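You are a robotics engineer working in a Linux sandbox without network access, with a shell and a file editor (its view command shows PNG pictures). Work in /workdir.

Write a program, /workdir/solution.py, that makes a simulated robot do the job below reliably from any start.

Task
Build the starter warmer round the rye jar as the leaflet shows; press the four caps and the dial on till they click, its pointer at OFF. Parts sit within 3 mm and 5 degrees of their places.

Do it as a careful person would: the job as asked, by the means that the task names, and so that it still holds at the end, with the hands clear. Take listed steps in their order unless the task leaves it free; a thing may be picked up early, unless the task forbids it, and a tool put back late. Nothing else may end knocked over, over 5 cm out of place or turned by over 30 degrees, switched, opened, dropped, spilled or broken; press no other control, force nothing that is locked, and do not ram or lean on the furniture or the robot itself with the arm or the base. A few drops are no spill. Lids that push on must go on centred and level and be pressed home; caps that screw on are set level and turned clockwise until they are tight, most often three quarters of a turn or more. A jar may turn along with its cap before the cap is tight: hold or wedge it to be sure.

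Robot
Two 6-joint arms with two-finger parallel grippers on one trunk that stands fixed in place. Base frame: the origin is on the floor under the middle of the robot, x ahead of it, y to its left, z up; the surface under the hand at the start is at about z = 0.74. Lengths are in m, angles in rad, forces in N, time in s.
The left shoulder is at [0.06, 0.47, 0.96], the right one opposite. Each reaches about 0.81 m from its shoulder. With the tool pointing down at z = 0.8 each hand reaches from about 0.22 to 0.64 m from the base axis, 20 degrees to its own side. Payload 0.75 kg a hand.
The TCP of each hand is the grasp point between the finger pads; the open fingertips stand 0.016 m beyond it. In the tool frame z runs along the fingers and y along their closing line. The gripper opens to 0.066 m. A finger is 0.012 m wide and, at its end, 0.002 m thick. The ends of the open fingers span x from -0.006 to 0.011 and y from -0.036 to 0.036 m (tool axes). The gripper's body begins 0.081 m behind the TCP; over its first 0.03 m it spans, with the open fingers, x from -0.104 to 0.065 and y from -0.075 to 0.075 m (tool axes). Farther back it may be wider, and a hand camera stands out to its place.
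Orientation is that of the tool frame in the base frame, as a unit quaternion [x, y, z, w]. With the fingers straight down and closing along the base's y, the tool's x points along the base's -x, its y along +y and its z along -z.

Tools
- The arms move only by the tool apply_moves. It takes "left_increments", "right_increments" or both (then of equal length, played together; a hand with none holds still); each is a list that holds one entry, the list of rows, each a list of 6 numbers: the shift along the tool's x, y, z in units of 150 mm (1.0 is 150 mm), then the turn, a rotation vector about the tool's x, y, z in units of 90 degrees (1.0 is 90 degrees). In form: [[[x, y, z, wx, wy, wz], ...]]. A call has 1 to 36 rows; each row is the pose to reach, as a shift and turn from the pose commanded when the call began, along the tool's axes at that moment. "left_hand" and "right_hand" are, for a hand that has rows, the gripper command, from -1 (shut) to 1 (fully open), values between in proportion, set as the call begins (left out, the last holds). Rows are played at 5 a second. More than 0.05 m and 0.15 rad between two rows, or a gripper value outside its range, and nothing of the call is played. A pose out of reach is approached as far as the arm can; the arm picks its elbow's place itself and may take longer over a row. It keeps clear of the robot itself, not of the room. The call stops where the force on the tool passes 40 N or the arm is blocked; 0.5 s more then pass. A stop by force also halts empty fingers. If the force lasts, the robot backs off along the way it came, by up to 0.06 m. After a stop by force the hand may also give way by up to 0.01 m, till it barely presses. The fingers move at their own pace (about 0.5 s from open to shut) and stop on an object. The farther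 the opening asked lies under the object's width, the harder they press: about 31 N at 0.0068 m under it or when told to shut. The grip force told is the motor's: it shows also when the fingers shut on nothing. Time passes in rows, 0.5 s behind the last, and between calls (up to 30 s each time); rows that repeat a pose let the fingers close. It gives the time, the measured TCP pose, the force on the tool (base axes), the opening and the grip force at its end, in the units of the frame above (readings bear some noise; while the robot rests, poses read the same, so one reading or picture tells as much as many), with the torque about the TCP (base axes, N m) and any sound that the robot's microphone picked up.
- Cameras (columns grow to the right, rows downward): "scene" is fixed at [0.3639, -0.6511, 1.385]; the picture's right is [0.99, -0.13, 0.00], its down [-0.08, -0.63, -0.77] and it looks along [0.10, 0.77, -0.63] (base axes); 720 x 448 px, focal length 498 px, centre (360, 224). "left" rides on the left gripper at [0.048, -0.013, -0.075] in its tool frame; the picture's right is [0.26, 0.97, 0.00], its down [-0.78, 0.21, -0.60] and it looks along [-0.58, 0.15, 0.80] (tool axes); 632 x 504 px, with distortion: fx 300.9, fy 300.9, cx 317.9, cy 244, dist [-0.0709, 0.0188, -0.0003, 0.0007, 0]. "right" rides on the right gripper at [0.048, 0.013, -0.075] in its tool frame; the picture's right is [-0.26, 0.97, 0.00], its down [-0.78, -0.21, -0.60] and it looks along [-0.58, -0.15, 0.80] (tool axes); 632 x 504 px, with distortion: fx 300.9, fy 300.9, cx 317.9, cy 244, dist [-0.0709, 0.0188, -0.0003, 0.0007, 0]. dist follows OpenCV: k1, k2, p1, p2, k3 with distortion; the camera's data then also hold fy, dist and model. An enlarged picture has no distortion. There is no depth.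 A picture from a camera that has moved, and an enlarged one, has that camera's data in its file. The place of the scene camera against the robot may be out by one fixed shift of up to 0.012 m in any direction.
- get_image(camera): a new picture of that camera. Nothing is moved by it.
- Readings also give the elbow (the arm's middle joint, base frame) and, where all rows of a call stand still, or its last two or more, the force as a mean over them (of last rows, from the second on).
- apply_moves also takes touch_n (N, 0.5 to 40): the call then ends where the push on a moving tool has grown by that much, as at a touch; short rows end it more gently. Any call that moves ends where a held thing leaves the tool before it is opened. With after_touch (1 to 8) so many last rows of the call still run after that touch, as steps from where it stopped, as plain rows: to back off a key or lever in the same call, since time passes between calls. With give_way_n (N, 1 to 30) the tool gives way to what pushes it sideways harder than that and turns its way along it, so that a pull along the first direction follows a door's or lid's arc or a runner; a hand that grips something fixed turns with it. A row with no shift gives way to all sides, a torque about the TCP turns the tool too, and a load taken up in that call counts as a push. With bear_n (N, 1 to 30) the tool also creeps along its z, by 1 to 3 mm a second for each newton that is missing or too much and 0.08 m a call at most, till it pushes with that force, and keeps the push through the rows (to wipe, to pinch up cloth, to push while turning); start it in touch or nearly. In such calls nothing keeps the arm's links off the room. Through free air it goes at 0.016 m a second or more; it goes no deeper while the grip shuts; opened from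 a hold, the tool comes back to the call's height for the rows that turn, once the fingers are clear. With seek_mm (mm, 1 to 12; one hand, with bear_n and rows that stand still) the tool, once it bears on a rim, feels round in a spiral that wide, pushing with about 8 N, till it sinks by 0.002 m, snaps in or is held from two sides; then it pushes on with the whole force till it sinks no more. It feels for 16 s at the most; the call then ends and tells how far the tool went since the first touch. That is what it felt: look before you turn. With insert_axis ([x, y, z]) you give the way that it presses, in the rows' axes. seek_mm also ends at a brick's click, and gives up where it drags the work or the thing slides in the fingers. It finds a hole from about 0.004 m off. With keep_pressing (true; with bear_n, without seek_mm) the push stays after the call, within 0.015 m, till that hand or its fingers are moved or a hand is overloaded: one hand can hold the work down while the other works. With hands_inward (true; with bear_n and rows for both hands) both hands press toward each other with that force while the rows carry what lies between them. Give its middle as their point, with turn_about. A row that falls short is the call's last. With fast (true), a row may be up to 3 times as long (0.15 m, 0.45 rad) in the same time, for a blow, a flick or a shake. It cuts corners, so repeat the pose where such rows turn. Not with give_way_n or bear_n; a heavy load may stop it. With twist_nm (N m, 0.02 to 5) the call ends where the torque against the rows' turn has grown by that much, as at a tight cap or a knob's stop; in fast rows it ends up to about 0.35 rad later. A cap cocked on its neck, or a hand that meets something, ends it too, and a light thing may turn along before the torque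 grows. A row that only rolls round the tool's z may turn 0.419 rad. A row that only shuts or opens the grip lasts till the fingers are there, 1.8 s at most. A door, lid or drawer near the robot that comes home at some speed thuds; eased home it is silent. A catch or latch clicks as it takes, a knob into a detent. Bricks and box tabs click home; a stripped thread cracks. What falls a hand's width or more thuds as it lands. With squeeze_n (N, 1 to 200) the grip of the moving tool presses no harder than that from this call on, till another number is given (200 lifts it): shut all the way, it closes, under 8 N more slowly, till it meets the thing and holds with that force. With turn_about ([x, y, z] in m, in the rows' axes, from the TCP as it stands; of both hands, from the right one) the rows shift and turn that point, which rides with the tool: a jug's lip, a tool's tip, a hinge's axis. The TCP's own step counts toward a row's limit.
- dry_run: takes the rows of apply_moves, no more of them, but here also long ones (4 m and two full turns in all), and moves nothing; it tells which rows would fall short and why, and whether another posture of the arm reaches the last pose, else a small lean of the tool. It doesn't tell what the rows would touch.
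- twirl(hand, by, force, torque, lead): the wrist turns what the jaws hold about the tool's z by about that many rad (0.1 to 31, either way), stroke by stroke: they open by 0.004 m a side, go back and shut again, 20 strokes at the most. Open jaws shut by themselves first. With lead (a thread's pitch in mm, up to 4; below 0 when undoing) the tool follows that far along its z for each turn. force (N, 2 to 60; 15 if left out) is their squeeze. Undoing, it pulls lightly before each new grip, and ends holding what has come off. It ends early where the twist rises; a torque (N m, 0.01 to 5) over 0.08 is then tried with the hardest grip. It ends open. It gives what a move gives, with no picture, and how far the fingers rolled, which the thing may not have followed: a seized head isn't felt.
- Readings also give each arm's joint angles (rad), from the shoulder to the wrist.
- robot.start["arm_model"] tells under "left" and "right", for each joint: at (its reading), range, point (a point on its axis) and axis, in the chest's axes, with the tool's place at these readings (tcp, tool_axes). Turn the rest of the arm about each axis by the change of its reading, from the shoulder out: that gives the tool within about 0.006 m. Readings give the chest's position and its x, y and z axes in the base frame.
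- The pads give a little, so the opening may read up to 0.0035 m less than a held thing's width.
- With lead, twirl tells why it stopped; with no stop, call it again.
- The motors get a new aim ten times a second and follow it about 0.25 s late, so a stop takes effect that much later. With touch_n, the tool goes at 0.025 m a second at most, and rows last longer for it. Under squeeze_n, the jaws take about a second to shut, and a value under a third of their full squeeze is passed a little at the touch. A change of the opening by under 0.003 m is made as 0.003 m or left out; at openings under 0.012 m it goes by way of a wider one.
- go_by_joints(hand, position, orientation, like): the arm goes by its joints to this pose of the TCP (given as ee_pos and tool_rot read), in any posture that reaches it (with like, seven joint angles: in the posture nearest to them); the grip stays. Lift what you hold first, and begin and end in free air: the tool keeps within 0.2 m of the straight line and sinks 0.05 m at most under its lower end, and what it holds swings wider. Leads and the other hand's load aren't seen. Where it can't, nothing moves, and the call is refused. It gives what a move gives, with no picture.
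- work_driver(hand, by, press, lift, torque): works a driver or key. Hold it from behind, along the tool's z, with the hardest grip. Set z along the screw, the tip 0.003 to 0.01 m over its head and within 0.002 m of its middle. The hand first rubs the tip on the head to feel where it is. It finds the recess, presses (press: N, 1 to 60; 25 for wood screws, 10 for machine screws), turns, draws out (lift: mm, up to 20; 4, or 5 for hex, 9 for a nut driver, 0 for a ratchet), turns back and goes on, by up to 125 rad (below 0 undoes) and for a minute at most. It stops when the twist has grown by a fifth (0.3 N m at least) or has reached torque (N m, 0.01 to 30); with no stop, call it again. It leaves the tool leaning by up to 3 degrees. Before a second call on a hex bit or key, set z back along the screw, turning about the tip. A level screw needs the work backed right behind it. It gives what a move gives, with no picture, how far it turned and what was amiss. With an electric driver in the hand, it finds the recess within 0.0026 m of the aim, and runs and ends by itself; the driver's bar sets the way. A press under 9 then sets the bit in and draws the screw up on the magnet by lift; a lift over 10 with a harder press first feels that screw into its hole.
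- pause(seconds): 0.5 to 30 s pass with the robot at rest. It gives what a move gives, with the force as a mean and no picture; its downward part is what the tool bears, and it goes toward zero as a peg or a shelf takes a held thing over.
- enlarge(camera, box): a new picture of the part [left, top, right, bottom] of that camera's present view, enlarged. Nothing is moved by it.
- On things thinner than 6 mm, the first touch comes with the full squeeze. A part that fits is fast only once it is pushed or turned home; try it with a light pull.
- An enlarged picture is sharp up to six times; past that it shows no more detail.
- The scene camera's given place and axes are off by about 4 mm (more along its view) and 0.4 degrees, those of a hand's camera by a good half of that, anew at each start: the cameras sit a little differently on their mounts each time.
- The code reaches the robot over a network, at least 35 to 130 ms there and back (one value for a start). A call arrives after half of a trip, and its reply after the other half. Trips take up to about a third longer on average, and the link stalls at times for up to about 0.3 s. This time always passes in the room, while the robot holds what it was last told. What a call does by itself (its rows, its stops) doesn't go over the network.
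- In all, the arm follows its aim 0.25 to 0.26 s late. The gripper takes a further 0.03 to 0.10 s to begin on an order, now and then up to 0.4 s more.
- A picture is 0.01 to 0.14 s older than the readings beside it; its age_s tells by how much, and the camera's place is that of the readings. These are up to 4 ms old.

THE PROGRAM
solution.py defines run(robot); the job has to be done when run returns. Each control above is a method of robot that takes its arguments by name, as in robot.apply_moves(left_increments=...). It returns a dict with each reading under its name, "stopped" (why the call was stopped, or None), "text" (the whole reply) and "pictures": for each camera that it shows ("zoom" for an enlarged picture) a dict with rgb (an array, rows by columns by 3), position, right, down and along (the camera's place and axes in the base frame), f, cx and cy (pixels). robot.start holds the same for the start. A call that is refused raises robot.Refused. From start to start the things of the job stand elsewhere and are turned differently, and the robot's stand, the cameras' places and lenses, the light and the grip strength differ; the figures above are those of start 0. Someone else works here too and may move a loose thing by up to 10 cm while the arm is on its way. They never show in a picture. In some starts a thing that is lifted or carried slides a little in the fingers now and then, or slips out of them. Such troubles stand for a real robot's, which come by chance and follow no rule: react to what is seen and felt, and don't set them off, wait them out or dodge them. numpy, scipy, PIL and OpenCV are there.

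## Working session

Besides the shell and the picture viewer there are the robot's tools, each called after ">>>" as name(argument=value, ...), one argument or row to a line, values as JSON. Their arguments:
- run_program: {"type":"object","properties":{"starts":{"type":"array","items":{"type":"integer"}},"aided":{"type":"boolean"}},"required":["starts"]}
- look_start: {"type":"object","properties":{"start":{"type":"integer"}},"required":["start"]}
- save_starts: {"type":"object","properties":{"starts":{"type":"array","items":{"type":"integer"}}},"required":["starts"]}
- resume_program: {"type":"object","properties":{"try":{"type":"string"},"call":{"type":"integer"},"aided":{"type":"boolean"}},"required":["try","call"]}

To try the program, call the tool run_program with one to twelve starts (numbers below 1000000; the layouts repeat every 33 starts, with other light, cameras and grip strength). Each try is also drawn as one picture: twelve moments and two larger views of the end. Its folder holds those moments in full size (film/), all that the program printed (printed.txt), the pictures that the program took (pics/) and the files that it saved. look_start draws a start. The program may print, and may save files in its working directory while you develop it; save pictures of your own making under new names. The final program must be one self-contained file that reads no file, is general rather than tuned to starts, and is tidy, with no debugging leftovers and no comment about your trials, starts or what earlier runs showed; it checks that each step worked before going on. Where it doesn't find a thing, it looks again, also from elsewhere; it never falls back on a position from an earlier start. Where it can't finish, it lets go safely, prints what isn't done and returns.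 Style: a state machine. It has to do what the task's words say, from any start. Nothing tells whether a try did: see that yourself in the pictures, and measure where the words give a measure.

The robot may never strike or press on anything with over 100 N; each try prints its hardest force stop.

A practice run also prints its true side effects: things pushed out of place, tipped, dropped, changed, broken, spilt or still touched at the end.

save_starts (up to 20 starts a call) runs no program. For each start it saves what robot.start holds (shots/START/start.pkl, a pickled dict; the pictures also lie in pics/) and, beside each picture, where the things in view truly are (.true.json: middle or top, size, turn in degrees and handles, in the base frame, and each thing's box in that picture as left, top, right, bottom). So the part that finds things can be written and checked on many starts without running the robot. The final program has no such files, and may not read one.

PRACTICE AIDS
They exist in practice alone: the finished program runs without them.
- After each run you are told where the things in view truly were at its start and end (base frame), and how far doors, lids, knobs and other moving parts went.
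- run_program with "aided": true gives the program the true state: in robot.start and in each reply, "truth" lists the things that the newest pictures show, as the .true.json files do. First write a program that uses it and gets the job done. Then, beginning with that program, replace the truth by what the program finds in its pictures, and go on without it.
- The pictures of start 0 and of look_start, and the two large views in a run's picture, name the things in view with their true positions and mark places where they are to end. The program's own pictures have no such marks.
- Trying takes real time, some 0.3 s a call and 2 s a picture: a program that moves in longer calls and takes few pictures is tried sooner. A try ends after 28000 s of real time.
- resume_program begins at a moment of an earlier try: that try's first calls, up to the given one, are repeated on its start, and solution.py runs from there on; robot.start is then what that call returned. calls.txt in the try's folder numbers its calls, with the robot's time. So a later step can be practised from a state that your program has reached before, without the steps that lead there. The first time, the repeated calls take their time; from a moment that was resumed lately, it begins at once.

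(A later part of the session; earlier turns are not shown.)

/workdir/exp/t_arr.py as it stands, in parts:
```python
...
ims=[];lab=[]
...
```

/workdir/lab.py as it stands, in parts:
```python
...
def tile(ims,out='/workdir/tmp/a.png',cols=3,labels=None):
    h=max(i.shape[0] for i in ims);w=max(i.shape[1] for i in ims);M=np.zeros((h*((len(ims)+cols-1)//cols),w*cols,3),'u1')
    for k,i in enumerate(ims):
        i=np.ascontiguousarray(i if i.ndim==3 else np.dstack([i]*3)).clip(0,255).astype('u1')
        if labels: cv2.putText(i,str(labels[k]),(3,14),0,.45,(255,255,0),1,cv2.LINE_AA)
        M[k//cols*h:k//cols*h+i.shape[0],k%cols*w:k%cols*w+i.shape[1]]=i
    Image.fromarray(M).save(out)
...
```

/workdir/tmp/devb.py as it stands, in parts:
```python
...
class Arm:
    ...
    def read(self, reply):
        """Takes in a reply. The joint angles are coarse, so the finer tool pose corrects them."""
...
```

>>> run_program(
  starts=[132,135,137,139,141,143,146,149,151,157,161,162],
)

```text
start 132: the program ran to its end; ended at 1102 s after 993 calls; force stops 0; side effects: none; picture: runs/049_start132/film.png
truly, at the start (base frame, m): warmer base middle [0.378, 0.064, 0.762], turned 93.0 degrees; heat plate middle [0.338, 0.223, 0.746], turned -98.0 degrees; rye starter jar middle [0.548, -0.014, 0.778], turned 30.0 degrees; corner post middle [0.446, 0.35, 0.813], turned -90.0 degrees; warmer pane middle [0.432, 0.239, 0.794], turned -94.0 degrees; corner post middle [0.496, 0.35, 0.813], turned -90.0 degrees; warmer pane middle [0.477, 0.236, 0.794], turned -94.0 degrees; corner post middle [0.546, 0.35, 0.813], turned -90.0 degrees; warmer pane middle [0.522, 0.233, 0.794], turned -94.0 degrees; corner post middle [0.596, 0.35, 0.813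], turned -90.0 degrees; warmer pane middle [0.567, 0.23, 0.794], turned -94.0 degrees; top frame middle [0.449, -0.206, 0.744], turned 148.0 degrees; warmer lid middle [0.606, -0.122, 0.755], turned 71.0 degrees; post cap middle [0.293, -0.072, 0.746], turned -91.0 degrees; post cap middle [0.334, -0.049, 0.746], turned -169.0 degrees; post cap middle [0.333, -0.093, 0.746], turned -34.0 degrees
truly, at the end (base frame, m): warmer base middle [0.378, 0.064, 0.762], turned 93.0 degrees; heat plate middle [0.35, 0.063, 0.779], turned -126.0 degrees; rye starter jar middle [0.35, 0.062, 0.823], turned 46.0 degrees; corner post middle [0.297, 0.11, 0.818], turned -177.0 degrees; warmer pane middle [0.352, 0.013, 0.821], turned -177.0 degrees; corner post middle [0.397, 0.115, 0.818], turned -87.0 degrees; warmer pane middle [0.4, 0.065, 0.821], turned -87.0 degrees; corner post middle [0.302, 0.011, 0.818], turned -177.0 degrees; warmer pane middle [0.3, 0.061, 0.821], turned -87.0 degrees; corner post middle [0.402, 0.015, 0.818], turned -177.0 degrees; warmer pane middle [0.348, 0.113, 0.821], turned -178.0 degrees; top frame middle [0.35, 0.063, 0.873], turned 93.0 degrees; warmer lid middle [0.35, 0.064, 0.886], turned 93.0 degrees; post cap middle [0.397, 0.115, 0.884], turned -149.0 degrees; post cap middle [0.297, 0.11, 0.884], turned 178.0 degrees; post cap middle [0.402, 0.015, 0.884], turned 27.0 degrees
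Setback: the right arm was stopped: stopped in row 6 (right hand): the held thing left the tool; the commanded pose is now the measured one.
The warmer is built.

start 135: the program ran to its end; ended at 1508 s after 1358 calls; force stops 0; side effects: none; picture: runs/049_start135/film.png
truly, at the start (base frame, m): warmer base middle [0.496, 0.053, 0.762], turned -88.0 degrees; heat plate middle [0.343, 0.099, 0.746], turned -85.0 degrees; rye starter jar middle [0.549, -0.214, 0.778], turned 86.0 degrees; corner post middle [0.325, 0.324, 0.813], turned -86.0 degrees; warmer pane middle [0.467, 0.225, 0.794], turned -101.0 degrees; corner post middle [0.375, 0.327, 0.813], turned -86.0 degrees; warmer pane middle [0.511, 0.216, 0.794], turned -101.0 degrees; corner post middle [0.425, 0.33, 0.813], turned -86.0 degrees; warmer pane middle [0.555, 0.208, 0.794], turned -101.0 degrees; corner post middle [0.475, 0.333, 0.813], turned -86.0 degrees; warmer pane middle [0.599, 0.199, 0.794], turned -101.0 degrees; top frame middle [0.444, -0.101, 0.744], turned -92.0 degrees; warmer lid middle [0.682, -0.264, 0.755], turned 147.0 degrees; post cap middle [0.301, 0.009, 0.746], turned -75.0 degrees; post cap middle [0.291, -0.047, 0.746], turned 113.0 degrees; post cap middle [0.294, -0.103, 0.746], turned 129.0 degrees
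truly, at the end (base frame, m): warmer base middle [0.352, 0.041, 0.762], turned 0.0 degrees; rye starter jar middle [0.352, 0.07, 0.823], turned 117.0 degrees; corner post middle [0.302, 0.12, 0.818], turned -180.0 degrees; warmer pane middle [0.353, 0.02, 0.821], turned -180.0 degrees; corner post middle [0.402, 0.12, 0.818], turned -180.0 degrees; warmer pane middle [0.402, 0.07, 0.821], turned -90.0 degrees; corner post middle [0.303, 0.02, 0.818], turned -180.0 degrees; warmer pane middle [0.302, 0.07, 0.821], turned -90.0 degrees; corner post middle [0.403, 0.02, 0.818], turned -180.0 degrees; warmer pane middle [0.352, 0.12, 0.821], turned -180.0 degrees; top frame middle [0.352, 0.07, 0.873], turned 91.0 degrees; warmer lid middle [0.352, 0.07, 0.886], turned -180.0 degrees; post cap middle [0.402, 0.12, 0.884], turned -59.0 degrees; post cap middle [0.303, 0.02, 0.884], turned -166.0 degrees; post cap middle [0.403, 0.02, 0.884], turned 51.0 degrees; post cap middle [0.302, 0.12, 0.884], turned -161.0 degrees
The warmer is built.

start 137: the program ran to its end; ended at 1500 s after 1342 calls; force stops 0; side effects: none; picture: runs/049_start137/film.png
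truly, at the start (base frame, m): warmer base middle [0.553, 0.032, 0.762], turned -95.0 degrees; heat plate middle [0.355, 0.027, 0.746], turned -158.0 degrees; rye starter jar middle [0.668, -0.113, 0.778], turned 150.0 degrees; corner post middle [0.507, 0.306, 0.813], turned -87.0 degrees; warmer pane middle [0.501, 0.189, 0.794], turned -88.0 degrees; corner post middle [0.557, 0.309, 0.813], turned -87.0 degrees; warmer pane middle [0.546, 0.191, 0.794], turned -88.0 degrees; corner post middle [0.607, 0.312, 0.813], turned -87.0 degrees; warmer pane middle [0.591, 0.193, 0.794], turned -88.0 degrees; corner post middle [0.656, 0.314, 0.813], turned -87.0 degrees; warmer pane middle [0.636, 0.195, 0.794], turned -88.0 degrees; top frame middle [0.537, -0.196, 0.744], turned -111.0 degrees; warmer lid middle [0.679, -0.217, 0.755], turned 7.0 degrees; post cap middle [0.416, -0.051, 0.746], turned -162.0 degrees; post cap middle [0.34, -0.096, 0.746], turned -99.0 degrees; post cap middle [0.352, -0.164, 0.746], turned -148.0 degrees
truly, at the end (base frame, m): warmer base middle [0.385, 0.031, 0.762], turned 1.0 degrees; heat plate middle [0.385, 0.06, 0.779], turned -171.0 degrees; rye starter jar middle [0.385, 0.06, 0.823], turned -150.0 degrees; corner post middle [0.436, 0.011, 0.818], turned 1.0 degrees; warmer pane middle [0.385, 0.01, 0.821], turned -179.0 degrees; corner post middle [0.336, 0.009, 0.818], turned -179.0 degrees; warmer pane middle [0.435, 0.061, 0.821], turned -89.0 degrees; corner post middle [0.434, 0.111, 0.818], turned -89.0 degrees; warmer pane middle [0.334, 0.059, 0.821], turned -89.0 degrees; corner post middle [0.334, 0.109, 0.818], turned -179.0 degrees; warmer pane middle [0.384, 0.11, 0.821], turned -179.0 degrees; top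 frame middle [0.385, 0.06, 0.873], turned 1.0 degrees; warmer lid middle [0.386, 0.06, 0.886], turned 1.0 degrees; post cap middle [0.434, 0.111, 0.884], turned 140.0 degrees; post cap middle [0.334, 0.109, 0.884], turned -129.0 degrees; post cap middle [0.336, 0.009, 0.884], turned 166.0 degrees
The warmer is built.

start 139: the program ran to its end; ended at 1653 s after 1461 calls; force stops 0; side effects: none; picture: runs/049_start139/film.png
truly, at the start (base frame, m): warmer base middle [0.447, 0.054, 0.762], turned -88.0 degrees; heat plate middle [0.335, 0.209, 0.746], turned -38.0 degrees; rye starter jar middle [0.649, 0.09, 0.778], turned -85.0 degrees; corner post middle [0.48, 0.347, 0.813], turned -84.0 degrees; warmer pane middle [0.454, 0.23, 0.794], turned -90.0 degrees; corner post middle [0.529, 0.352, 0.813], turned -84.0 degrees; warmer pane middle [0.499, 0.23, 0.794], turned -90.0 degrees; corner post middle [0.579, 0.358, 0.813], turned -84.0 degrees; warmer pane middle [0.544, 0.23, 0.794], turned -90.0 degrees; corner post middle [0.629, 0.363, 0.813], turned -84.0 degrees; warmer pane middle [0.589, 0.229, 0.794], turned -90.0 degrees; top frame middle [0.442, -0.115, 0.744], turned -90.0 degrees; warmer lid middle [0.638, -0.094, 0.755], turned -2.0 degrees; post cap middle [0.31, 0.051, 0.746], turned -66.0 degrees; post cap middle [0.28, -0.076, 0.746], turned -10.0 degrees; post cap middle [0.302, -0.178, 0.746], turned -79.0 degrees
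truly, at the end (base frame, m): warmer base middle [0.361, 0.09, 0.762], turned -92.0 degrees; warmer pane middle [0.389, 0.039, 0.821], turned 178.0 degrees; corner post middle [0.338, 0.041, 0.818], turned 178.0 degrees; corner post middle [0.439, 0.038, 0.818], turned 179.0 degrees; corner post middle [0.341, 0.141, 0.818], turned 178.0 degrees; top frame middle [0.39, 0.089, 0.874], turned 178.0 degrees; warmer lid middle [0.39, 0.088, 0.887], turned 89.0 degrees; post cap middle [0.338, 0.041, 0.884], turned -38.0 degrees; post cap middle [0.439, 0.038, 0.884], turned 94.0 degrees; post cap middle [0.441, 0.138, 0.884], turned 8.0 degrees; post cap middle [0.341, 0.141, 0.884], turned -88.0 degrees; heat dial middle [0.296, 0.057, 0.781], turned -92.0 degrees; starter tin middle [0.362, -0.38, 0.749], turned -90.0 degrees; green mailer left inner wall middle [0.402, -0.473, 0.741], turned to 0.0 degrees (shut 90.0, open 0.0); green mailer left front ear middle [0.32, -0.546, 0.741], turned to -0.0 degrees (shut 90.0, open 0.0); green mailer left wall top middle [0.402, -0.505, 0.741], turned to 0.0 degrees (shut 90.0, open 0.0)
truly, parts that move: green mailer left inner wall turns from 90 (shut) to 0 (open) degrees: 0 at the start, 0 to 0 on the way, 0 at the end; green mailer left front ear turns from 90 (shut) to 0 (open) degrees: -0 at the start, -0 to -0 on the way, -0 at the end; green mailer left wall top turns from 90 (shut) to 0 (open) degrees: 0 at the start, 0 to 0 on the way, 0 at the end
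Setback: the base is not where it was.
The warmer is built.

start 141: the program ran to its end; ended at 1602 s after 1380 calls; force stops 0; side effects: none; picture: runs/049_start141/film.png
truly, at the start (base frame, m): warmer base middle [0.473, 0.075, 0.762], turned -90.0 degrees; heat plate middle [0.38, 0.225, 0.746], turned -45.0 degrees; rye starter jar middle [0.575, -0.057, 0.778], turned 87.0 degrees; corner post middle [0.418, 0.366, 0.813], turned -89.0 degrees; warmer pane middle [0.53, 0.225, 0.794], turned -91.0 degrees; corner post middle [0.468, 0.366, 0.813], turned -89.0 degrees; warmer pane middle [0.575, 0.224, 0.794], turned -91.0 degrees; corner post middle [0.518, 0.367, 0.813], turned -89.0 degrees; warmer pane middle [0.62, 0.223, 0.794], turned -91.0 degrees; corner post middle [0.568, 0.367, 0.813], turned -89.0 degrees; warmer pane middle [0.665, 0.221, 0.794], turned -91.0 degrees; top frame middle [0.447, -0.107, 0.744], turned -74.0 degrees; warmer lid middle [0.641, -0.191, 0.755], turned -151.0 degrees; post cap middle [0.34, 0.031, 0.746], turned -134.0 degrees; post cap middle [0.326, -0.051, 0.746], turned 82.0 degrees; post cap middle [0.325, -0.234, 0.746], turned -15.0 degrees
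truly, at the end (base frame, m): warmer base middle [0.337, 0.029, 0.762], turned -6.0 degrees; heat plate middle [0.34, 0.057, 0.779], turned 40.0 degrees; rye starter jar middle [0.339, 0.056, 0.823], turned 112.0 degrees; corner post middle [0.295, 0.112, 0.818], turned 174.0 degrees; warmer pane middle [0.335, 0.007, 0.821], turned -5.0 degrees; corner post middle [0.395, 0.102, 0.818], turned -96.0 degrees; warmer pane middle [0.39, 0.052, 0.821], turned -96.0 degrees; corner post middle [0.285, 0.012, 0.818], turned 174.0 degrees; warmer pane middle [0.29, 0.063, 0.821], turned -96.0 degrees; corner post middle [0.385, 0.002, 0.818], turned 174.0 degrees; warmer pane middle [0.345, 0.107, 0.821], turned 175.0 degrees; top frame middle [0.34, 0.057, 0.873], turned -95.0 degrees; warmer lid middle [0.34, 0.056, 0.886], turned -95.0 degrees; post cap middle [0.295, 0.112, 0.884], turned -65.0 degrees; post cap middle [0.385, 0.002, 0.884], turned -47.0 degrees; starter tin middle [0.362, -0.38, 0.749], turned -90.0 degrees
The warmer is built.

start 143: the program ran to its end; ended at 1478 s after 1308 calls; force stops 0; side effects: none; picture: runs/049_start143/film.png
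truly, at the start (base frame, m): warmer base middle [0.483, 0.085, 0.762], turned -91.0 degrees; heat plate middle [0.324, 0.135, 0.746], turned -165.0 degrees; rye starter jar middle [0.623, -0.093, 0.778], turned 65.0 degrees; corner post middle [0.421, 0.336, 0.813], turned -90.0 degrees; warmer pane middle [0.416, 0.239, 0.794], turned -94.0 degrees; corner post middle [0.471, 0.336, 0.813], turned -90.0 degrees; warmer pane middle [0.461, 0.237, 0.794], turned -94.0 degrees; corner post middle [0.521, 0.336, 0.813], turned -90.0 degrees; warmer pane middle [0.506, 0.234, 0.794], turned -94.0 degrees; corner post middle [0.571, 0.337, 0.813], turned -90.0 degrees; warmer pane middle [0.55, 0.231, 0.794], turned -94.0 degrees; top frame middle [0.455, -0.088, 0.744], turned -162.0 degrees; warmer lid middle [0.551, -0.285, 0.755], turned 165.0 degrees; post cap middle [0.41, -0.208, 0.746], turned -130.0 degrees; post cap middle [0.323, -0.1, 0.746], turned -98.0 degrees; post cap middle [0.357, -0.213, 0.746], turned -147.0 degrees
truly, at the end (base frame, m): warmer base middle [0.337, 0.025, 0.762], turned 4.0 degrees; heat plate middle [0.335, 0.054, 0.779], turned -19.0 degrees; rye starter jar middle [0.335, 0.053, 0.823], turned 39.0 degrees; corner post middle [0.281, 0.1, 0.818], turned -176.0 degrees; warmer pane middle [0.338, 0.004, 0.821], turned -176.0 degrees; corner post middle [0.381, 0.107, 0.818], turned -176.0 degrees; warmer pane middle [0.385, 0.058, 0.821], turned -86.0 degrees; corner post middle [0.289, 0.0, 0.818], turned -176.0 degrees; warmer pane middle [0.285, 0.05, 0.821], turned -86.0 degrees; corner post middle [0.389, 0.008, 0.818], turned -176.0 degrees; warmer pane middle [0.331, 0.103, 0.821], turned 4.0 degrees; top frame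 middle [0.335, 0.054, 0.873], turned -176.0 degrees; warmer lid middle [0.335, 0.055, 0.886], turned -175.0 degrees; post cap middle [0.389, 0.007, 0.884], turned -172.0 degrees; post cap middle [0.381, 0.108, 0.884], turned -156.0 degrees; post cap middle [0.281, 0.1, 0.884], turned -65.0 degrees
Setback: the heat plate is not where it was.
Setback: the pane rack is not where it was.
The warmer is built.

start 146: the program ran to its end; ended at 1343 s after 1209 calls; force stops 0; side effects: none; picture: runs/049_start146/film.png
truly, at the start (base frame, m): warmer base middle [0.446, 0.015, 0.762], turned -97.0 degrees; heat plate middle [0.346, 0.231, 0.746], turned -102.0 degrees; rye starter jar middle [0.604, 0.003, 0.778], turned 85.0 degrees; corner post middle [0.367, 0.319, 0.813], turned -90.0 degrees; warmer pane middle [0.435, 0.186, 0.794], turned -88.0 degrees; corner post middle [0.417, 0.319, 0.813], turned -90.0 degrees; warmer pane middle [0.48, 0.188, 0.794], turned -88.0 degrees; corner post middle [0.467, 0.319, 0.813], turned -90.0 degrees; warmer pane middle [0.525, 0.19, 0.794], turned -88.0 degrees; corner post middle [0.517, 0.32, 0.813], turned -90.0 degrees; warmer pane middle [0.57, 0.192, 0.794], turned -88.0 degrees; top frame middle [0.385, -0.205, 0.744], turned -85.0 degrees; warmer lid middle [0.576, -0.163, 0.755], turned -168.0 degrees; post cap middle [0.246, -0.103, 0.746], turned 172.0 degrees; post cap middle [0.306, -0.055, 0.746], turned 26.0 degrees; post cap middle [0.378, -0.3, 0.746], turned -68.0 degrees
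truly, at the end (base frame, m): warmer base middle [0.327, 0.009, 0.762], turned -25.0 degrees; heat plate middle [0.339, 0.034, 0.779], turned -7.0 degrees; rye starter jar middle [0.338, 0.034, 0.823], turned 140.0 degrees; corner post middle [0.315, 0.101, 0.818], turned -115.0 degrees; warmer pane middle [0.384, 0.013, 0.821], turned 65.0 degrees; corner post middle [0.272, 0.01, 0.818], turned -115.0 degrees; warmer pane middle [0.318, -0.011, 0.821], turned -25.0 degrees; corner post middle [0.405, 0.059, 0.818], turned -115.0 degrees; warmer pane middle [0.36, 0.08, 0.821], turned -25.0 degrees; corner post middle [0.363, -0.032, 0.818], turned -115.0 degrees; warmer pane middle [0.293, 0.056, 0.821], turned -115.0 degrees; top frame middle [0.338, 0.035, 0.873], turned -115.0 degrees; warmer lid middle [0.339, 0.035, 0.886], turned -115.0 degrees; post cap middle [0.363, -0.032, 0.884], turned 34.0 degrees; post cap middle [0.405, 0.059, 0.884], turned 42.0 degrees; post cap middle [0.272, 0.01, 0.884], turned 15.0 degrees
Setback: the right arm was stopped: stopped in row 5 (right hand): the held thing left the tool; the commanded pose is now the measured one.
The warmer is built.

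start 149: the program ran to its end; ended at 1447 s after 1243 calls; force stops 0; side effects: none; picture: runs/049_start149/film.png
truly, at the start (base frame, m): warmer base middle [0.469, 0.017, 0.762], turned -90.0 degrees; heat plate middle [0.308, 0.178, 0.746], turned 156.0 degrees; rye starter jar middle [0.585, -0.122, 0.778], turned 154.0 degrees; corner post middle [0.439, 0.28, 0.813], turned -95.0 degrees; warmer pane middle [0.395, 0.164, 0.794], turned -92.0 degrees; corner post middle [0.488, 0.276, 0.813], turned -95.0 degrees; warmer pane middle [0.439, 0.163, 0.794], turned -92.0 degrees; corner post middle [0.538, 0.272, 0.813], turned -95.0 degrees; warmer pane middle [0.484, 0.161, 0.794], turned -92.0 degrees; corner post middle [0.588, 0.267, 0.813], turned -95.0 degrees; warmer pane middle [0.529, 0.16, 0.794], turned -92.0 degrees; top frame middle [0.432, -0.152, 0.744], turned -94.0 degrees; warmer lid middle [0.682, -0.24, 0.755], turned 147.0 degrees; post cap middle [0.302, -0.07, 0.746], turned 100.0 degrees; post cap middle [0.331, -0.164, 0.746], turned 148.0 degrees; post cap middle [0.359, -0.269, 0.746], turned -125.0 degrees
truly, at the end (base frame, m): warmer base middle [0.338, -0.002, 0.762], turned -3.0 degrees; heat plate middle [0.34, 0.026, 0.779], turned 105.0 degrees; rye starter jar middle [0.34, 0.026, 0.823], turned -178.0 degrees; corner post middle [0.293, 0.079, 0.818], turned 177.0 degrees; warmer pane middle [0.337, -0.024, 0.821], turned 177.0 degrees; corner post middle [0.393, 0.073, 0.818], turned 177.0 degrees; warmer pane middle [0.39, 0.024, 0.821], turned 87.0 degrees; corner post middle [0.287, -0.021, 0.818], turned 177.0 degrees; warmer pane middle [0.29, 0.029, 0.821], turned -93.0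 degrees; corner post middle [0.387, -0.027, 0.818], turned 177.0 degrees; warmer pane middle [0.343, 0.076, 0.821], turned -3.0 degrees; top frame middle [0.34, 0.026, 0.873], turned 177.0 degrees; warmer lid middle [0.341, 0.027, 0.886], turned 177.0 degrees; post cap middle [0.293, 0.079, 0.884], turned 21.0 degrees; post cap middle [0.287, -0.021, 0.884], turned 174.0 degrees; post cap middle [0.393, 0.073, 0.884], turned 172.0 degrees
Setback: the left arm was stopped: stopped in row 6 (left hand): the held thing left the tool; the commanded pose is now the measured one.
The warmer is built.

start 151: the program ran to its end; ended at 1746 s after 1568 calls; force stops 0; side effects: none; picture: runs/049_start151/film.png
truly, at the start (base frame, m): warmer base middle [0.409, 0.075, 0.762], turned 90.0 degrees; heat plate middle [0.298, 0.312, 0.746], turned 0.0 degrees; rye starter jar middle [0.598, -0.282, 0.778], turned -31.0 degrees; corner post middle [0.37, 0.323, 0.813], turned -81.0 degrees; warmer pane middle [0.438, 0.218, 0.794], turned -91.0 degrees; corner post middle [0.419, 0.331, 0.813], turned -81.0 degrees; warmer pane middle [0.483, 0.217, 0.794], turned -91.0 degrees; corner post middle [0.469, 0.339, 0.813], turned -81.0 degrees; warmer pane middle [0.528, 0.217, 0.794], turned -91.0 degrees; corner post middle [0.518, 0.346, 0.813], turned -81.0 degrees; warmer pane middle [0.573, 0.216, 0.794], turned -91.0 degrees; top frame middle [0.454, -0.151, 0.744], turned -94.0 degrees; warmer lid middle [0.622, -0.076, 0.755], turned 177.0 degrees; post cap middle [0.459, -0.021, 0.746], turned 73.0 degrees; post cap middle [0.418, -0.056, 0.746], turned 89.0 degrees; post cap middle [0.297, -0.156, 0.746], turned 20.0 degrees
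truly, at the end (base frame, m): warmer base middle [0.376, 0.051, 0.762], turned 89.0 degrees; heat plate middle [0.348, 0.052, 0.779], turned -46.0 degrees; rye starter jar middle [0.344, 0.052, 0.823], turned 13.0 degrees; corner post middle [0.299, 0.102, 0.818], turned 179.0 degrees; warmer pane middle [0.347, 0.001, 0.821], turned 179.0 degrees; corner post middle [0.399, 0.101, 0.818], turned 179.0 degrees; warmer pane middle [0.398, 0.051, 0.821], turned -91.0 degrees; corner post middle [0.397, 0.001, 0.818], turned 179.0 degrees; warmer pane middle [0.298, 0.053, 0.821], turned -91.0 degrees; corner post middle [0.297, 0.002, 0.818], turned 179.0 degrees; warmer pane middle [0.348, 0.102, 0.821], turned 179.0 degrees; top frame middle [0.348, 0.052, 0.873], turned -1.0 degrees; warmer lid middle [0.348, 0.052, 0.886], turned 179.0 degrees; post cap middle [0.397, 0.001, 0.884], turned 72.0 degrees; post cap middle [0.299, 0.102, 0.884], turned 73.0 degrees; post cap middle [0.297, 0.002, 0.884], turned 65.0 degrees
Setback: the base is not where it was.
Setback: the top frame is not where it was.
Setback: the top frame does not go into its place.
Setback: the top frame does not go into its place.
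Setback: the cap has not clicked.
The warmer is built.

start 157: the program ran to its end; ended at 1507 s after 1337 calls; force stops 0; side effects: none; picture: runs/049_start157/film.png
truly, at the start (base frame, m): warmer base middle [0.453, 0.069, 0.762], turned -91.0 degrees; heat plate middle [0.355, 0.235, 0.746], turned 158.0 degrees; rye starter jar middle [0.644, 0.017, 0.778], turned -13.0 degrees; corner post middle [0.439, 0.321, 0.813], turned -79.0 degrees; warmer pane middle [0.48, 0.215, 0.794], turned -92.0 degrees; corner post middle [0.488, 0.331, 0.813], turned -79.0 degrees; warmer pane middle [0.525, 0.214, 0.794], turned -92.0 degrees; corner post middle [0.538, 0.34, 0.813], turned -79.0 degrees; warmer pane middle [0.57, 0.212, 0.794], turned -92.0 degrees; corner post middle [0.587, 0.35, 0.813], turned -79.0 degrees; warmer pane middle [0.615, 0.211, 0.794], turned -92.0 degrees; top frame middle [0.425, -0.098, 0.744], turned -73.0 degrees; warmer lid middle [0.47, -0.248, 0.755], turned -85.0 degrees; post cap middle [0.289, 0.0, 0.746], turned 97.0 degrees; post cap middle [0.301, -0.051, 0.746], turned 44.0 degrees; post cap middle [0.309, -0.094, 0.746], turned -60.0 degrees
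truly, at the end (base frame, m): warmer base middle [0.353, 0.062, 0.762], turned 171.0 degrees; heat plate middle [0.349, 0.034, 0.779], turned 119.0 degrees; rye starter jar middle [0.348, 0.033, 0.823], turned -55.0 degrees; corner post middle [0.406, 0.076, 0.818], turned -99.0 degrees; warmer pane middle [0.341, -0.016, 0.821], turned -9.0 degrees; corner post middle [0.39, -0.023, 0.818], turned -9.0 degrees; warmer pane middle [0.398, 0.026, 0.821], turned 81.0 degrees; corner post middle [0.291, -0.008, 0.818], turned 171.0 degrees; warmer pane middle [0.299, 0.042, 0.821], turned -99.0 degrees; corner post middle [0.307, 0.091, 0.818], turned 171.0 degrees; warmer pane middle [0.357, 0.084, 0.821], turned 171.0 degrees; top frame middle [0.349, 0.034, 0.874], turned 171.0 degrees; warmer lid middle [0.348, 0.034, 0.887], turned -9.0 degrees; post cap middle [0.406, 0.076, 0.884], turned -170.0 degrees; post cap middle [0.39, -0.024, 0.884], turned 35.0 degrees; post cap middle [0.307, 0.091, 0.884], turned -84.0 degrees
The warmer is built.

start 161: the program ran to its end; ended at 1831 s after 1579 calls; force stops 0; side effects: none; picture: runs/049_start161/film.png
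truly, at the start (base frame, m): warmer base middle [0.524, 0.078, 0.762], turned -89.0 degrees; heat plate middle [0.379, 0.215, 0.746], turned -138.0 degrees; rye starter jar middle [0.672, -0.064, 0.778], turned 62.0 degrees; corner post middle [0.493, 0.343, 0.813], turned -96.0 degrees; warmer pane middle [0.549, 0.221, 0.794], turned -88.0 degrees; corner post middle [0.543, 0.338, 0.813], turned -96.0 degrees; warmer pane middle [0.594, 0.222, 0.794], turned -88.0 degrees; corner post middle [0.593, 0.332, 0.813], turned -96.0 degrees; warmer pane middle [0.639, 0.223, 0.794], turned -88.0 degrees; corner post middle [0.643, 0.327, 0.813], turned -96.0 degrees; warmer pane middle [0.684, 0.225, 0.794], turned -88.0 degrees; top frame middle [0.493, -0.099, 0.744], turned -57.0 degrees; warmer lid middle [0.543, -0.286, 0.755], turned -45.0 degrees; post cap middle [0.336, -0.024, 0.746], turned 97.0 degrees; post cap middle [0.354, -0.082, 0.746], turned 152.0 degrees; post cap middle [0.407, -0.249, 0.746], turned 29.0 degrees
truly, at the end (base frame, m): warmer base middle [0.421, 0.065, 0.762], turned -99.0 degrees; corner post middle [0.392, 0.019, 0.818], turned 170.0 degrees; warmer pane middle [0.4, 0.068, 0.821], turned -100.0 degrees; top frame middle [0.449, 0.06, 0.873], turned -99.0 degrees; warmer lid middle [0.45, 0.059, 0.886], turned -9.0 degrees; post cap middle [0.507, 0.101, 0.884], turned -106.0 degrees; post cap middle [0.491, 0.003, 0.884], turned 114.0 degrees; post cap middle [0.392, 0.019, 0.884], turned -26.0 degrees; heat dial middle [0.352, 0.041, 0.781], turned -100.0 degrees; starter tin middle [0.412, -0.38, 0.749], turned -90.0 degrees; green mailer left front ear middle [0.37, -0.546, 0.741], turned to -0.0 degrees (shut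 90.0, open 0.0); green mailer left inner wall middle [0.452, -0.473, 0.741], turned to 0.0 degrees (shut 90.0, open 0.0); green mailer left wall top middle [0.452, -0.505, 0.741], turned to 0.0 degrees (shut 90.0, open 0.0); green mailer left outer wall middle [0.452, -0.537, 0.741], turned to -0.0 degrees (shut 90.0, open 0.0); green mailer front wall middle [0.369, -0.66, 0.741], turned to 0.0 degrees (shut 90.0, open 0.0); green mailer left back ear middle [0.533, -0.546, 0.741], turned to 0.0 degrees (shut 90.0, open 0.0)
truly, parts that move: green mailer left front ear turns from 90 (shut) to 0 (open) degrees: -0 at the start, -0 to -0 on the way, -0 at the end; green mailer left inner wall turns from 90 (shut) to 0 (open) degrees: 0 at the start, 0 to 0 on the way, 0 at the end; green mailer left wall top turns from 90 (shut) to 0 (open) degrees: 0 at the start, 0 to 0 on the way, 0 at the end; green mailer left outer wall turns from 90 (shut) to 0 (open) degrees: -0 at the start, -0 to -0 on the way, -0 at the end; green mailer front wall turns from 90 (shut) to 0 (open) degrees: 0 at the start, 0 to 0 on the way, 0 at the end; green mailer left back ear turns from 90 (shut) to 0 (open) degrees: 0 at the start, 0 to 0 on the way, 0 at the end
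Setback: the base is not where it was.
Setback: the base is not where it was.
Setback: the base is not where it was.
Setback: the base is not where it was.
Setback: the base is not where it was.
The warmer is built.

start 162: the program ran to its end; ended at 953 s after 551 calls; force stops 0; side effects: none; picture: runs/049_start162/film.png
truly, at the start (base frame, m): warmer base middle [0.523, 0.075, 0.762], turned -90.0 degrees; heat plate middle [0.343, -0.035, 0.746], turned -133.0 degrees; rye starter jar middle [0.644, -0.064, 0.778], turned -111.0 degrees; corner post middle [0.503, 0.362, 0.813], turned -90.0 degrees; warmer pane middle [0.429, 0.228, 0.794], turned -85.0 degrees; corner post middle [0.553, 0.361, 0.813], turned -90.0 degrees; warmer pane middle [0.474, 0.232, 0.794], turned -85.0 degrees; corner post middle [0.603, 0.361, 0.813], turned -90.0 degrees; warmer pane middle [0.519, 0.236, 0.794], turned -85.0 degrees; corner post middle [0.653, 0.361, 0.813], turned -90.0 degrees; warmer pane middle [0.564, 0.24, 0.794], turned -85.0 degrees; top frame middle [0.504, -0.173, 0.744], turned 92.0 degrees; warmer lid middle [0.662, -0.227, 0.755], turned 16.0 degrees; post cap middle [0.547, -0.039, 0.746], turned -26.0 degrees; post cap middle [0.46, -0.051, 0.746], turned 109.0 degrees; post cap middle [0.397, -0.16, 0.746], turned -96.0 degrees
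truly, at the end (base frame, m): warmer base middle [0.523, 0.076, 0.762], turned -89.0 degrees; heat plate middle [0.343, -0.035, 0.746], turned -133.0 degrees; rye starter jar middle [0.644, -0.064, 0.778], turned -111.0 degrees; corner post middle [0.503, 0.362, 0.813], turned -90.0 degrees; warmer pane middle [0.347, 0.249, 0.794], turned -80.0 degrees; corner post middle [0.553, 0.361, 0.813], turned -90.0 degrees; warmer pane middle [0.392, 0.257, 0.794], turned -80.0 degrees; corner post middle [0.603, 0.361, 0.813], turned -90.0 degrees; warmer pane middle [0.433, 0.262, 0.794], turned -80.0 degrees; corner post middle [0.653, 0.361, 0.813], turned -90.0 degrees; warmer pane middle [0.478, 0.269, 0.794], turned -80.0 degrees; top frame middle [0.504, -0.173, 0.744], turned 92.0 degrees; warmer lid middle [0.662, -0.227, 0.755], turned 16.0 degrees; post cap middle [0.547, -0.039, 0.746], turned -26.0 degrees; post cap middle [0.46, -0.051, 0.746], turned 109.0 degrees; post cap middle [0.397, -0.16, 0.746], turned -96.0 degrees
Setback: the dial is in the way of the fingers.
Setback: the left arm cannot reach [0.647 0.137 0.783].
Setback: the dial is in the way of the fingers.
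Setback: the left arm cannot reach [0.647 0.137 0.783].
Setback: the dial is in the way of the fingers.
Setback: the left arm cannot reach [0.647 0.137 0.783].
Setback: the dial is in the way of the fingers.
Setback: the left arm cannot reach [0.647 0.137 0.783].
Setback: the dial is in the way of the fingers.
Setback: the left arm cannot reach [0.647 0.137 0.783].
Setback: the dial is in the way of the fingers.
Setback: the left arm cannot reach [0.647 0.137 0.783].
Setback: the dial is in the way of the fingers.
Setback: the left arm cannot reach [0.647 0.137 0.783].
Setback: the dial is in the way of the fingers.
Setback: the left arm cannot reach [0.647 0.137 0.783].
Setback: the dial is in the way of the fingers.
Setback: the left arm cannot reach [0.647 0.137 0.783].
Setback: the dial is in the way of the fingers.
Setback: the left arm cannot reach [0.647 0.137 0.783].
Not done: dial, heat plate, jar, post, post, post, post, pane, pane, pane, pane, top frame, cap, cap, cap, cap, lid.
```

```bash
cd /workdir; ls runs/049_start162/pics | head -100 | tr '\n' ' '; ls runs/049_start162/pics | wc -l; grep -v apply_moves runs/049_start162/calls.txt | head -70 | tr '\n' ';'; cat runs/049_start162/pics/030*.json | head -c 900
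```

```text
000_left.json 000_left.png 000_right.json 000_right.png 000_scene.json 000_scene.png 003_right.json 003_right.png 007_left.json 007_left.png 011_left.json 011_left.png 012_zoom.json 012_zoom.png 015_left.json 015_left.png 016_zoom.json 016_zoom.png 018_zoom.json 018_zoom.png 021_zoom.json 021_zoom.png 023_zoom.json 023_zoom.png 026_zoom.json 026_zoom.png 028_zoom.json 028_zoom.png 031_zoom.json 031_zoom.png 033_zoom.json 033_zoom.png 036_zoom.json 036_zoom.png 041_zoom.json 041_zoom.png 044_zoom.json 044_zoom.png 047_zoom.json 047_zoom.png 050_zoom.json 050_zoom.png 052_zoom.json 052_zoom.png 055_zoom.json 055_zoom.png 057_zoom.json 057_zoom.png 060_zoom.json 060_zoom.png 065_left.json 065_left.png 068_left.json 068_left.png 070_left.json 070_left.png 072_left.json 072_left.png 075_left.json 075_left.png 079_right.json 079_right.png 082_right.json 082_right.png 084_right.json 084_right.png 086_right.json 086_right.png 091_zoom.json 091_zoom.png 102_zoom.json 102_zoom.png 112_zoom.json 112_zoom.png 132_left.json 132_left.png 134_left.json 134_left.png 136_left.json 136_left.png 138_zoom.json 138_zoom.png 140_zoom.json 140_zoom.png 143_zoom.json 143_zoom.png 146_zoom.json 146_zoom.png 159_zoom.json 159_zoom.png 167_zoom.json 167_zoom.png 181_zoom.json 181_zoom.png 191_zoom.json 191_zoom.png 198_zoom.json 198_zoom.png 225_left.json 225_left.png 240
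3 4.1 s get_image;6 10.2 s get_image;9 13.8 s get_image;10 15.5 s enlarge;12 18.4 s get_image;13 20.1 s enlarge;15 23.0 s enlarge;17 27.4 s enlarge;19 32.1 s enlarge;21 37.1 s enlarge;23 41.2 s enlarge;25 46.0 s enlarge;27 50.5 s enlarge;29 55.5 s enlarge;33 65.5 s enlarge;35 70.4 s enlarge;37 76.0 s enlarge;39 82.1 s enlarge;41 86.7 s enlarge;43 92.5 s enlarge;45 97.2 s enlarge;47 102.5 s enlarge;51 112.3 s get_image;53 114.4 s get_image;55 116.0 s get_image;57 117.7 s get_image;59 120.4 s get_image;63 126.5 s get_image;65 128.3 s get_image;67 130.4 s get_image;69 132.7 s get_image;73 161.6 s enlarge;83 169.7 s enlarge;91 186.6 s enlarge;109 209.3 s get_image;111 210.7 s get_image;113 212.2 s get_image;115 214.9 s enlarge;117 217.8 s enlarge;119 223.2 s enlarge;122 232.9 s enlarge;134 242.4 s enlarge;141 252.9 s enlarge;154 263.2 s enlarge;163 282.7 s enlarge;169 300.6 s enlarge;194 328.6 s get_image;196 330.1 s get_image;198 331.6 s get_image;200 334.3 s enlarge;202 337.2 s enlarge;204 341.8 s enlarge;207 357.1 s enlarge;213 375.2 s enlarge;234 399.7 s get_image;236 401.2 s get_image;238 402.7 s get_image;240 405.4 s enlarge;242 408.3 s enlarge;244 412.8 s enlarge;247 427.8 s enlarge;253 445.9 s enlarge;277 473.2 s get_image;279 474.7 s get_image;281 476.1 s get_image;283 478.9 s enlarge;285 481.9 s enlarge;287 486.4 s enlarge;290 500.6 s enlarge;296 518.7 s enlarge;cat: 'runs/049_start162/pics/030*.json': No such file or directory
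```

View /workdir/runs/049_start162/film.png

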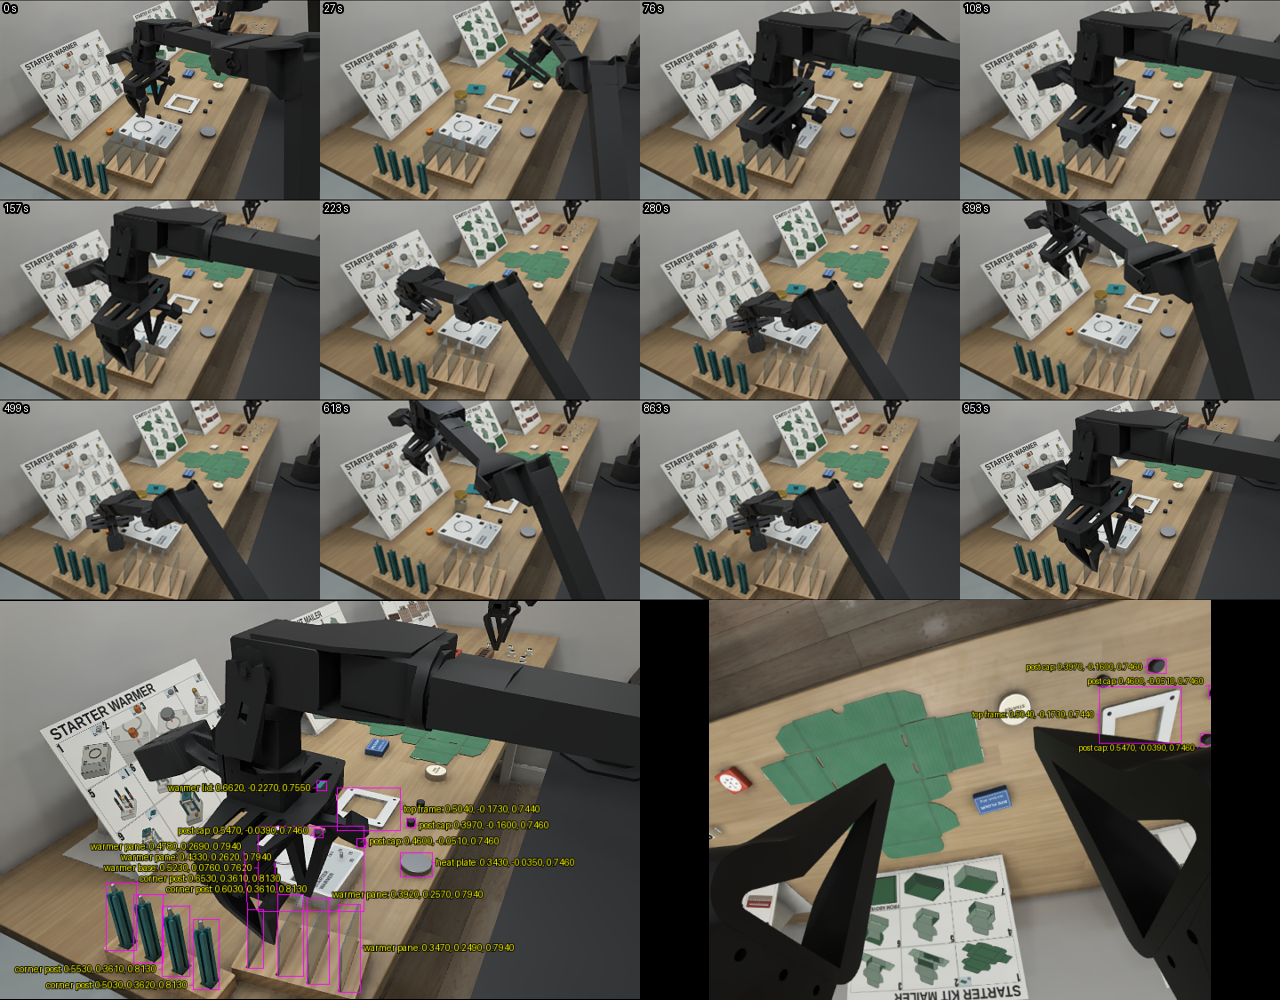

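```bash
cd /workdir && grep -E "^(pick|drag|Setb|@)" runs/042_start30/trace.txt | head -24 | cut -c1-140; grep -A8 "pick dial" runs/042_start30/trace.txt | head -12 | cut -c1-300; cat runs/049_start162/pics/181_zoom.json | head -c 700; echo; ls runs/049_start162/pics | grep png | tail -n +46 | head -30 | tr '\n' ' '; cat > tmp/v10.py <<'EOF'
exec(open('/workdir/lab.py').read())
run=sys.argv[1];ims=[]
for n in sys.argv[2:]:
    f=_g.glob(f'runs/{run}/pics/{int(n):03d}_*.png')[0];ims.append(cv2.resize(np.array(Image.open(f).convert('RGB')),(440,352),interpolation=cv2.INTER_AREA))
tile(ims,cols=4,labels=sys.argv[2:])
EOF
python3 tmp/v10.py 049_start162 112 138 146 159 167 181 191 198; cat exp/t_arr.py | head -40
```

```text
@65 120s arrange
drag post rack left tilt -0 [0.587 0.355] -> [0.577 0.361] 3
@86 163s arrange
pick top frame right tilt -0 cost 0.4 [ 0.507 -0.178] -> [ 0.516 -0.256] 15
@128 204s arrange
pick heat plate right tilt -5 cost 1.3 [ 0.346 -0.039] -> [ 0.364 -0.316] 15
@176 248s arrange
pick cap right tilt 5 cost 1.0 [ 0.464 -0.057] -> [ 0.352 -0.204] 75
@224 293s arrange
drag base left tilt -5 [0.558 0.068] -> [0.432 0.003] 83
@273 344s arrange
drag pane rack left tilt -0 [0.504 0.228] -> [0.471 0.248] 7
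@294 370s arrange
drag base left tilt -0 [0.435 0.009] -> [0.385 0.078] 7
@323 398s arrange
@342 448s choose
pick dial left tilt 35 cost 3.5 [0.667 0.12 ] -> [ 0.368 -0.104] -75
@398 507s choose
pick dial right tilt 5 cost 0.4 [ 0.369 -0.105] -> [ 0.418 -0.015] -100
@453 562s choose
pick heat plate right tilt 20 cost 2.2 [ 0.365 -0.316] -> [0.383 0.077] -60
Setback: the right arm was stopped: stopped in row 5 (right hand): the held thing left the tool; the commanded pose is now the measured one.
@474 584s recover
@481 593s arrange
pick dial left tilt 35 cost 3.5 [0.667 0.12 ] -> [ 0.368 -0.104] -75
   sight dial [ -1.7  -0.6  -0.8  -0.    1.7 -81.9] 0.94 90
   glide -5.5,1.5,14/2 -3.3,0.2,12/2 -0.4,-0.9,15/2 0.5,0.5,13/1 0.2,1.3,10/2 0.3,0.8,10/1 0.2,0.8,10/2 -0.0,0.5,9/2 -0.8,0.7,6/2 -0.3,0.2,6/2 -0.2,-0.1,6/2 -0.4,-0.1,6/2 -1.0,-0.1,3/2 -0.2,-0.4,1/1 0.3,-0.5,1/2 0.2,-0.7,0/2
   sight dial [ -0.2   0.1  -1.1  -1.3   0.6 -30.8] 0.92 88
   grip [ -0.8  -0.9  -0.4  -7.7 -59.4 -27.6] 25.8
   hold [ 0.7  0.1  0.3 -0.3 13.1  2.8] 0.89 42
@398 507s choose
pick dial right tilt 5 cost 0.4 [ 0.369 -0.105] -> [ 0.418 -0.015] -100
   glide 3.0,-1.1,11/0 1.8,-0.4,10/1 1.3,0.1,9/1 1.0,0.0,8/2 0.1,0.5,5/2 0.3,-0.0,5/2 0.5,-0.8,5/2 -0.4,0.2,2/1 -0.8,0.8,-2/2 -0.1,0.5,5/2 0.4,0.2,5/2 1.0,-0.5,5/2 1.2,-1.2,5/2 1.4,-0.8,4/1 0.3,-0.3,4/1 0.4,-0.1,4/2 0.3,0.0,3/1 0.2,0.5,1/4 0.5,-0.0,1/5 0.3,-0.2,1/4 0.4,-0.6,1/4 0.4,-0.9,1/4 0.4,-1.1
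   sight dial [ -0.9   0.8   0.6  -2.9   0.6 158.7] 0.98 92
   glide 0.9,-0.1,11/2 1.2,0.3,10/2 0.3,-0.3,10/2 0.4,-0.2,10/2 0.4,-0.1,9/1 0.6,0.5,8/2 -0.3,0.2,7/1 0.1,0.6,7/2 0.9,1.0,7/2 -0.6,-0.4,4/1 -0.1,0.5,4/2 -0.3,0.3,3/2 -0.3,-0.1,1/1 -0.1,0.0,-1/1
   sight dial [-0.2 -0.2 -0.3 -1.8 -0.3 14. ] 0.97 91
{"position": [0.3949, 0.2864, 0.8974], "right": [0.8332, 0.5528, -0.0118], "down": [0.4623, -0.6848, 0.5634], "along": [0.3034, -0.4748, -0.8261], "f": 342.3, "cx": 285.7, "cy": 296.7, "age_s": 0.083}
167_zoom.png 181_zoom.png 191_zoom.png 198_zoom.png 225_left.png 227_left.png 229_left.png 231_zoom.png 233_zoom.png 235_zoom.png 239_zoom.png 246_zoom.png 268_left.png 270_left.png 272_left.png 274_zoom.png 276_zoom.png 278_zoom.png 282_zoom.png 288_zoom.png 314_left.png 316_left.png 318_left.png 320_zoom.png 322_zoom.png 324_zoom.png 328_zoom.png 334_zoom.png 356_left.png 358_left.png """offline planner: python3 exp/t_arr.py [starts or run/ck]"""
exec(open('/workdir/exp/t_lay.py').read().split("if __name__")[0])
items=list(BS.items()) if isinstance(BS,dict) else list(zip(STARTS,BS))
items=[(str(n),b) for n,b in items if len(sys.argv)<2 or str(n) in sys.argv[1:]]
for n,b in items:
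    for t in b.things: t.riders=[];t.home=t.frame
    b.all(PostRack)[0].riders=b.all(Post);b.all(PaneRack)[0].riders=b.all(Pane);b.stands=[b.base.frame]
items+=[(a,load_ck(a)[0].bench) for a in sys.argv[1:] if '/' in a]
class Dry(Job):
    def __init__(s,b):
        Bench_=globals()['Bench'];globals()['Bench']=lambda r:b
        Job.__init__(s,s);globals()['Bench']=Bench_;s.out=[];b.calibrate=lambda n:b.stands.append(b.base.frame);s.pic=None
    class Refused(Exception):pass
    def state(s,*a):pass
    def drag(s):
        d=s.plan;s.drags+=1;t=d.thing
        s.out.append('[%s %s t%.0f %.0fmm %.0fdeg]'%(t.name,d.arm.name[0],np.arcsin(-d.hold[2,0])/DEG,apart(d.path[-1],t.frame)*1e3,wrap(yaw_of(d.path[-1])-yaw_of(t.frame))/DEG));t.move(d.path[-1]);return s.arrange
    def pick(s):
        p,b=s.plan,s.bench
        if s.seat and s.pic is None:s.pic=plan_view(b,s.old)
        s.out.append(('%s:%s%.0f' if s.seat else '(%s %s%.0f)')%(type(p.part).__name__[:3],p.arm.name[0],p.cost))
        b.lifted(p.part);p.part.frame=p.target
        if s.seat: s.seat.part,s.seat.done=p.part,True;b.base.riders.append(p.part)
        else: s.asides=getattr(s,'asides',0)+1
        return s.choose if b.base.riders else s.arrange
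    def recover(s):return None
    def finish(s):return None
ims=[];lab=[]
for n,b in items:
    j=Dry(b);j.old=b.base.bodies();t0=time.time();j.run(j.arrange)
    print(n,' '.join(j.out),np.round(reaches(b,b.base.frame[:,3]),3),[round(apart(r.frame,r.home)*1e3) for r in b.all((PostRack,PaneRack))],'%.0fs'%(time.time()-t0),flush=True)
    ims.append(j.pic if j.pic is not None else plan_view(b,j.old));lab.append(n)
tile(ims,cols=3,labels=lab)
```

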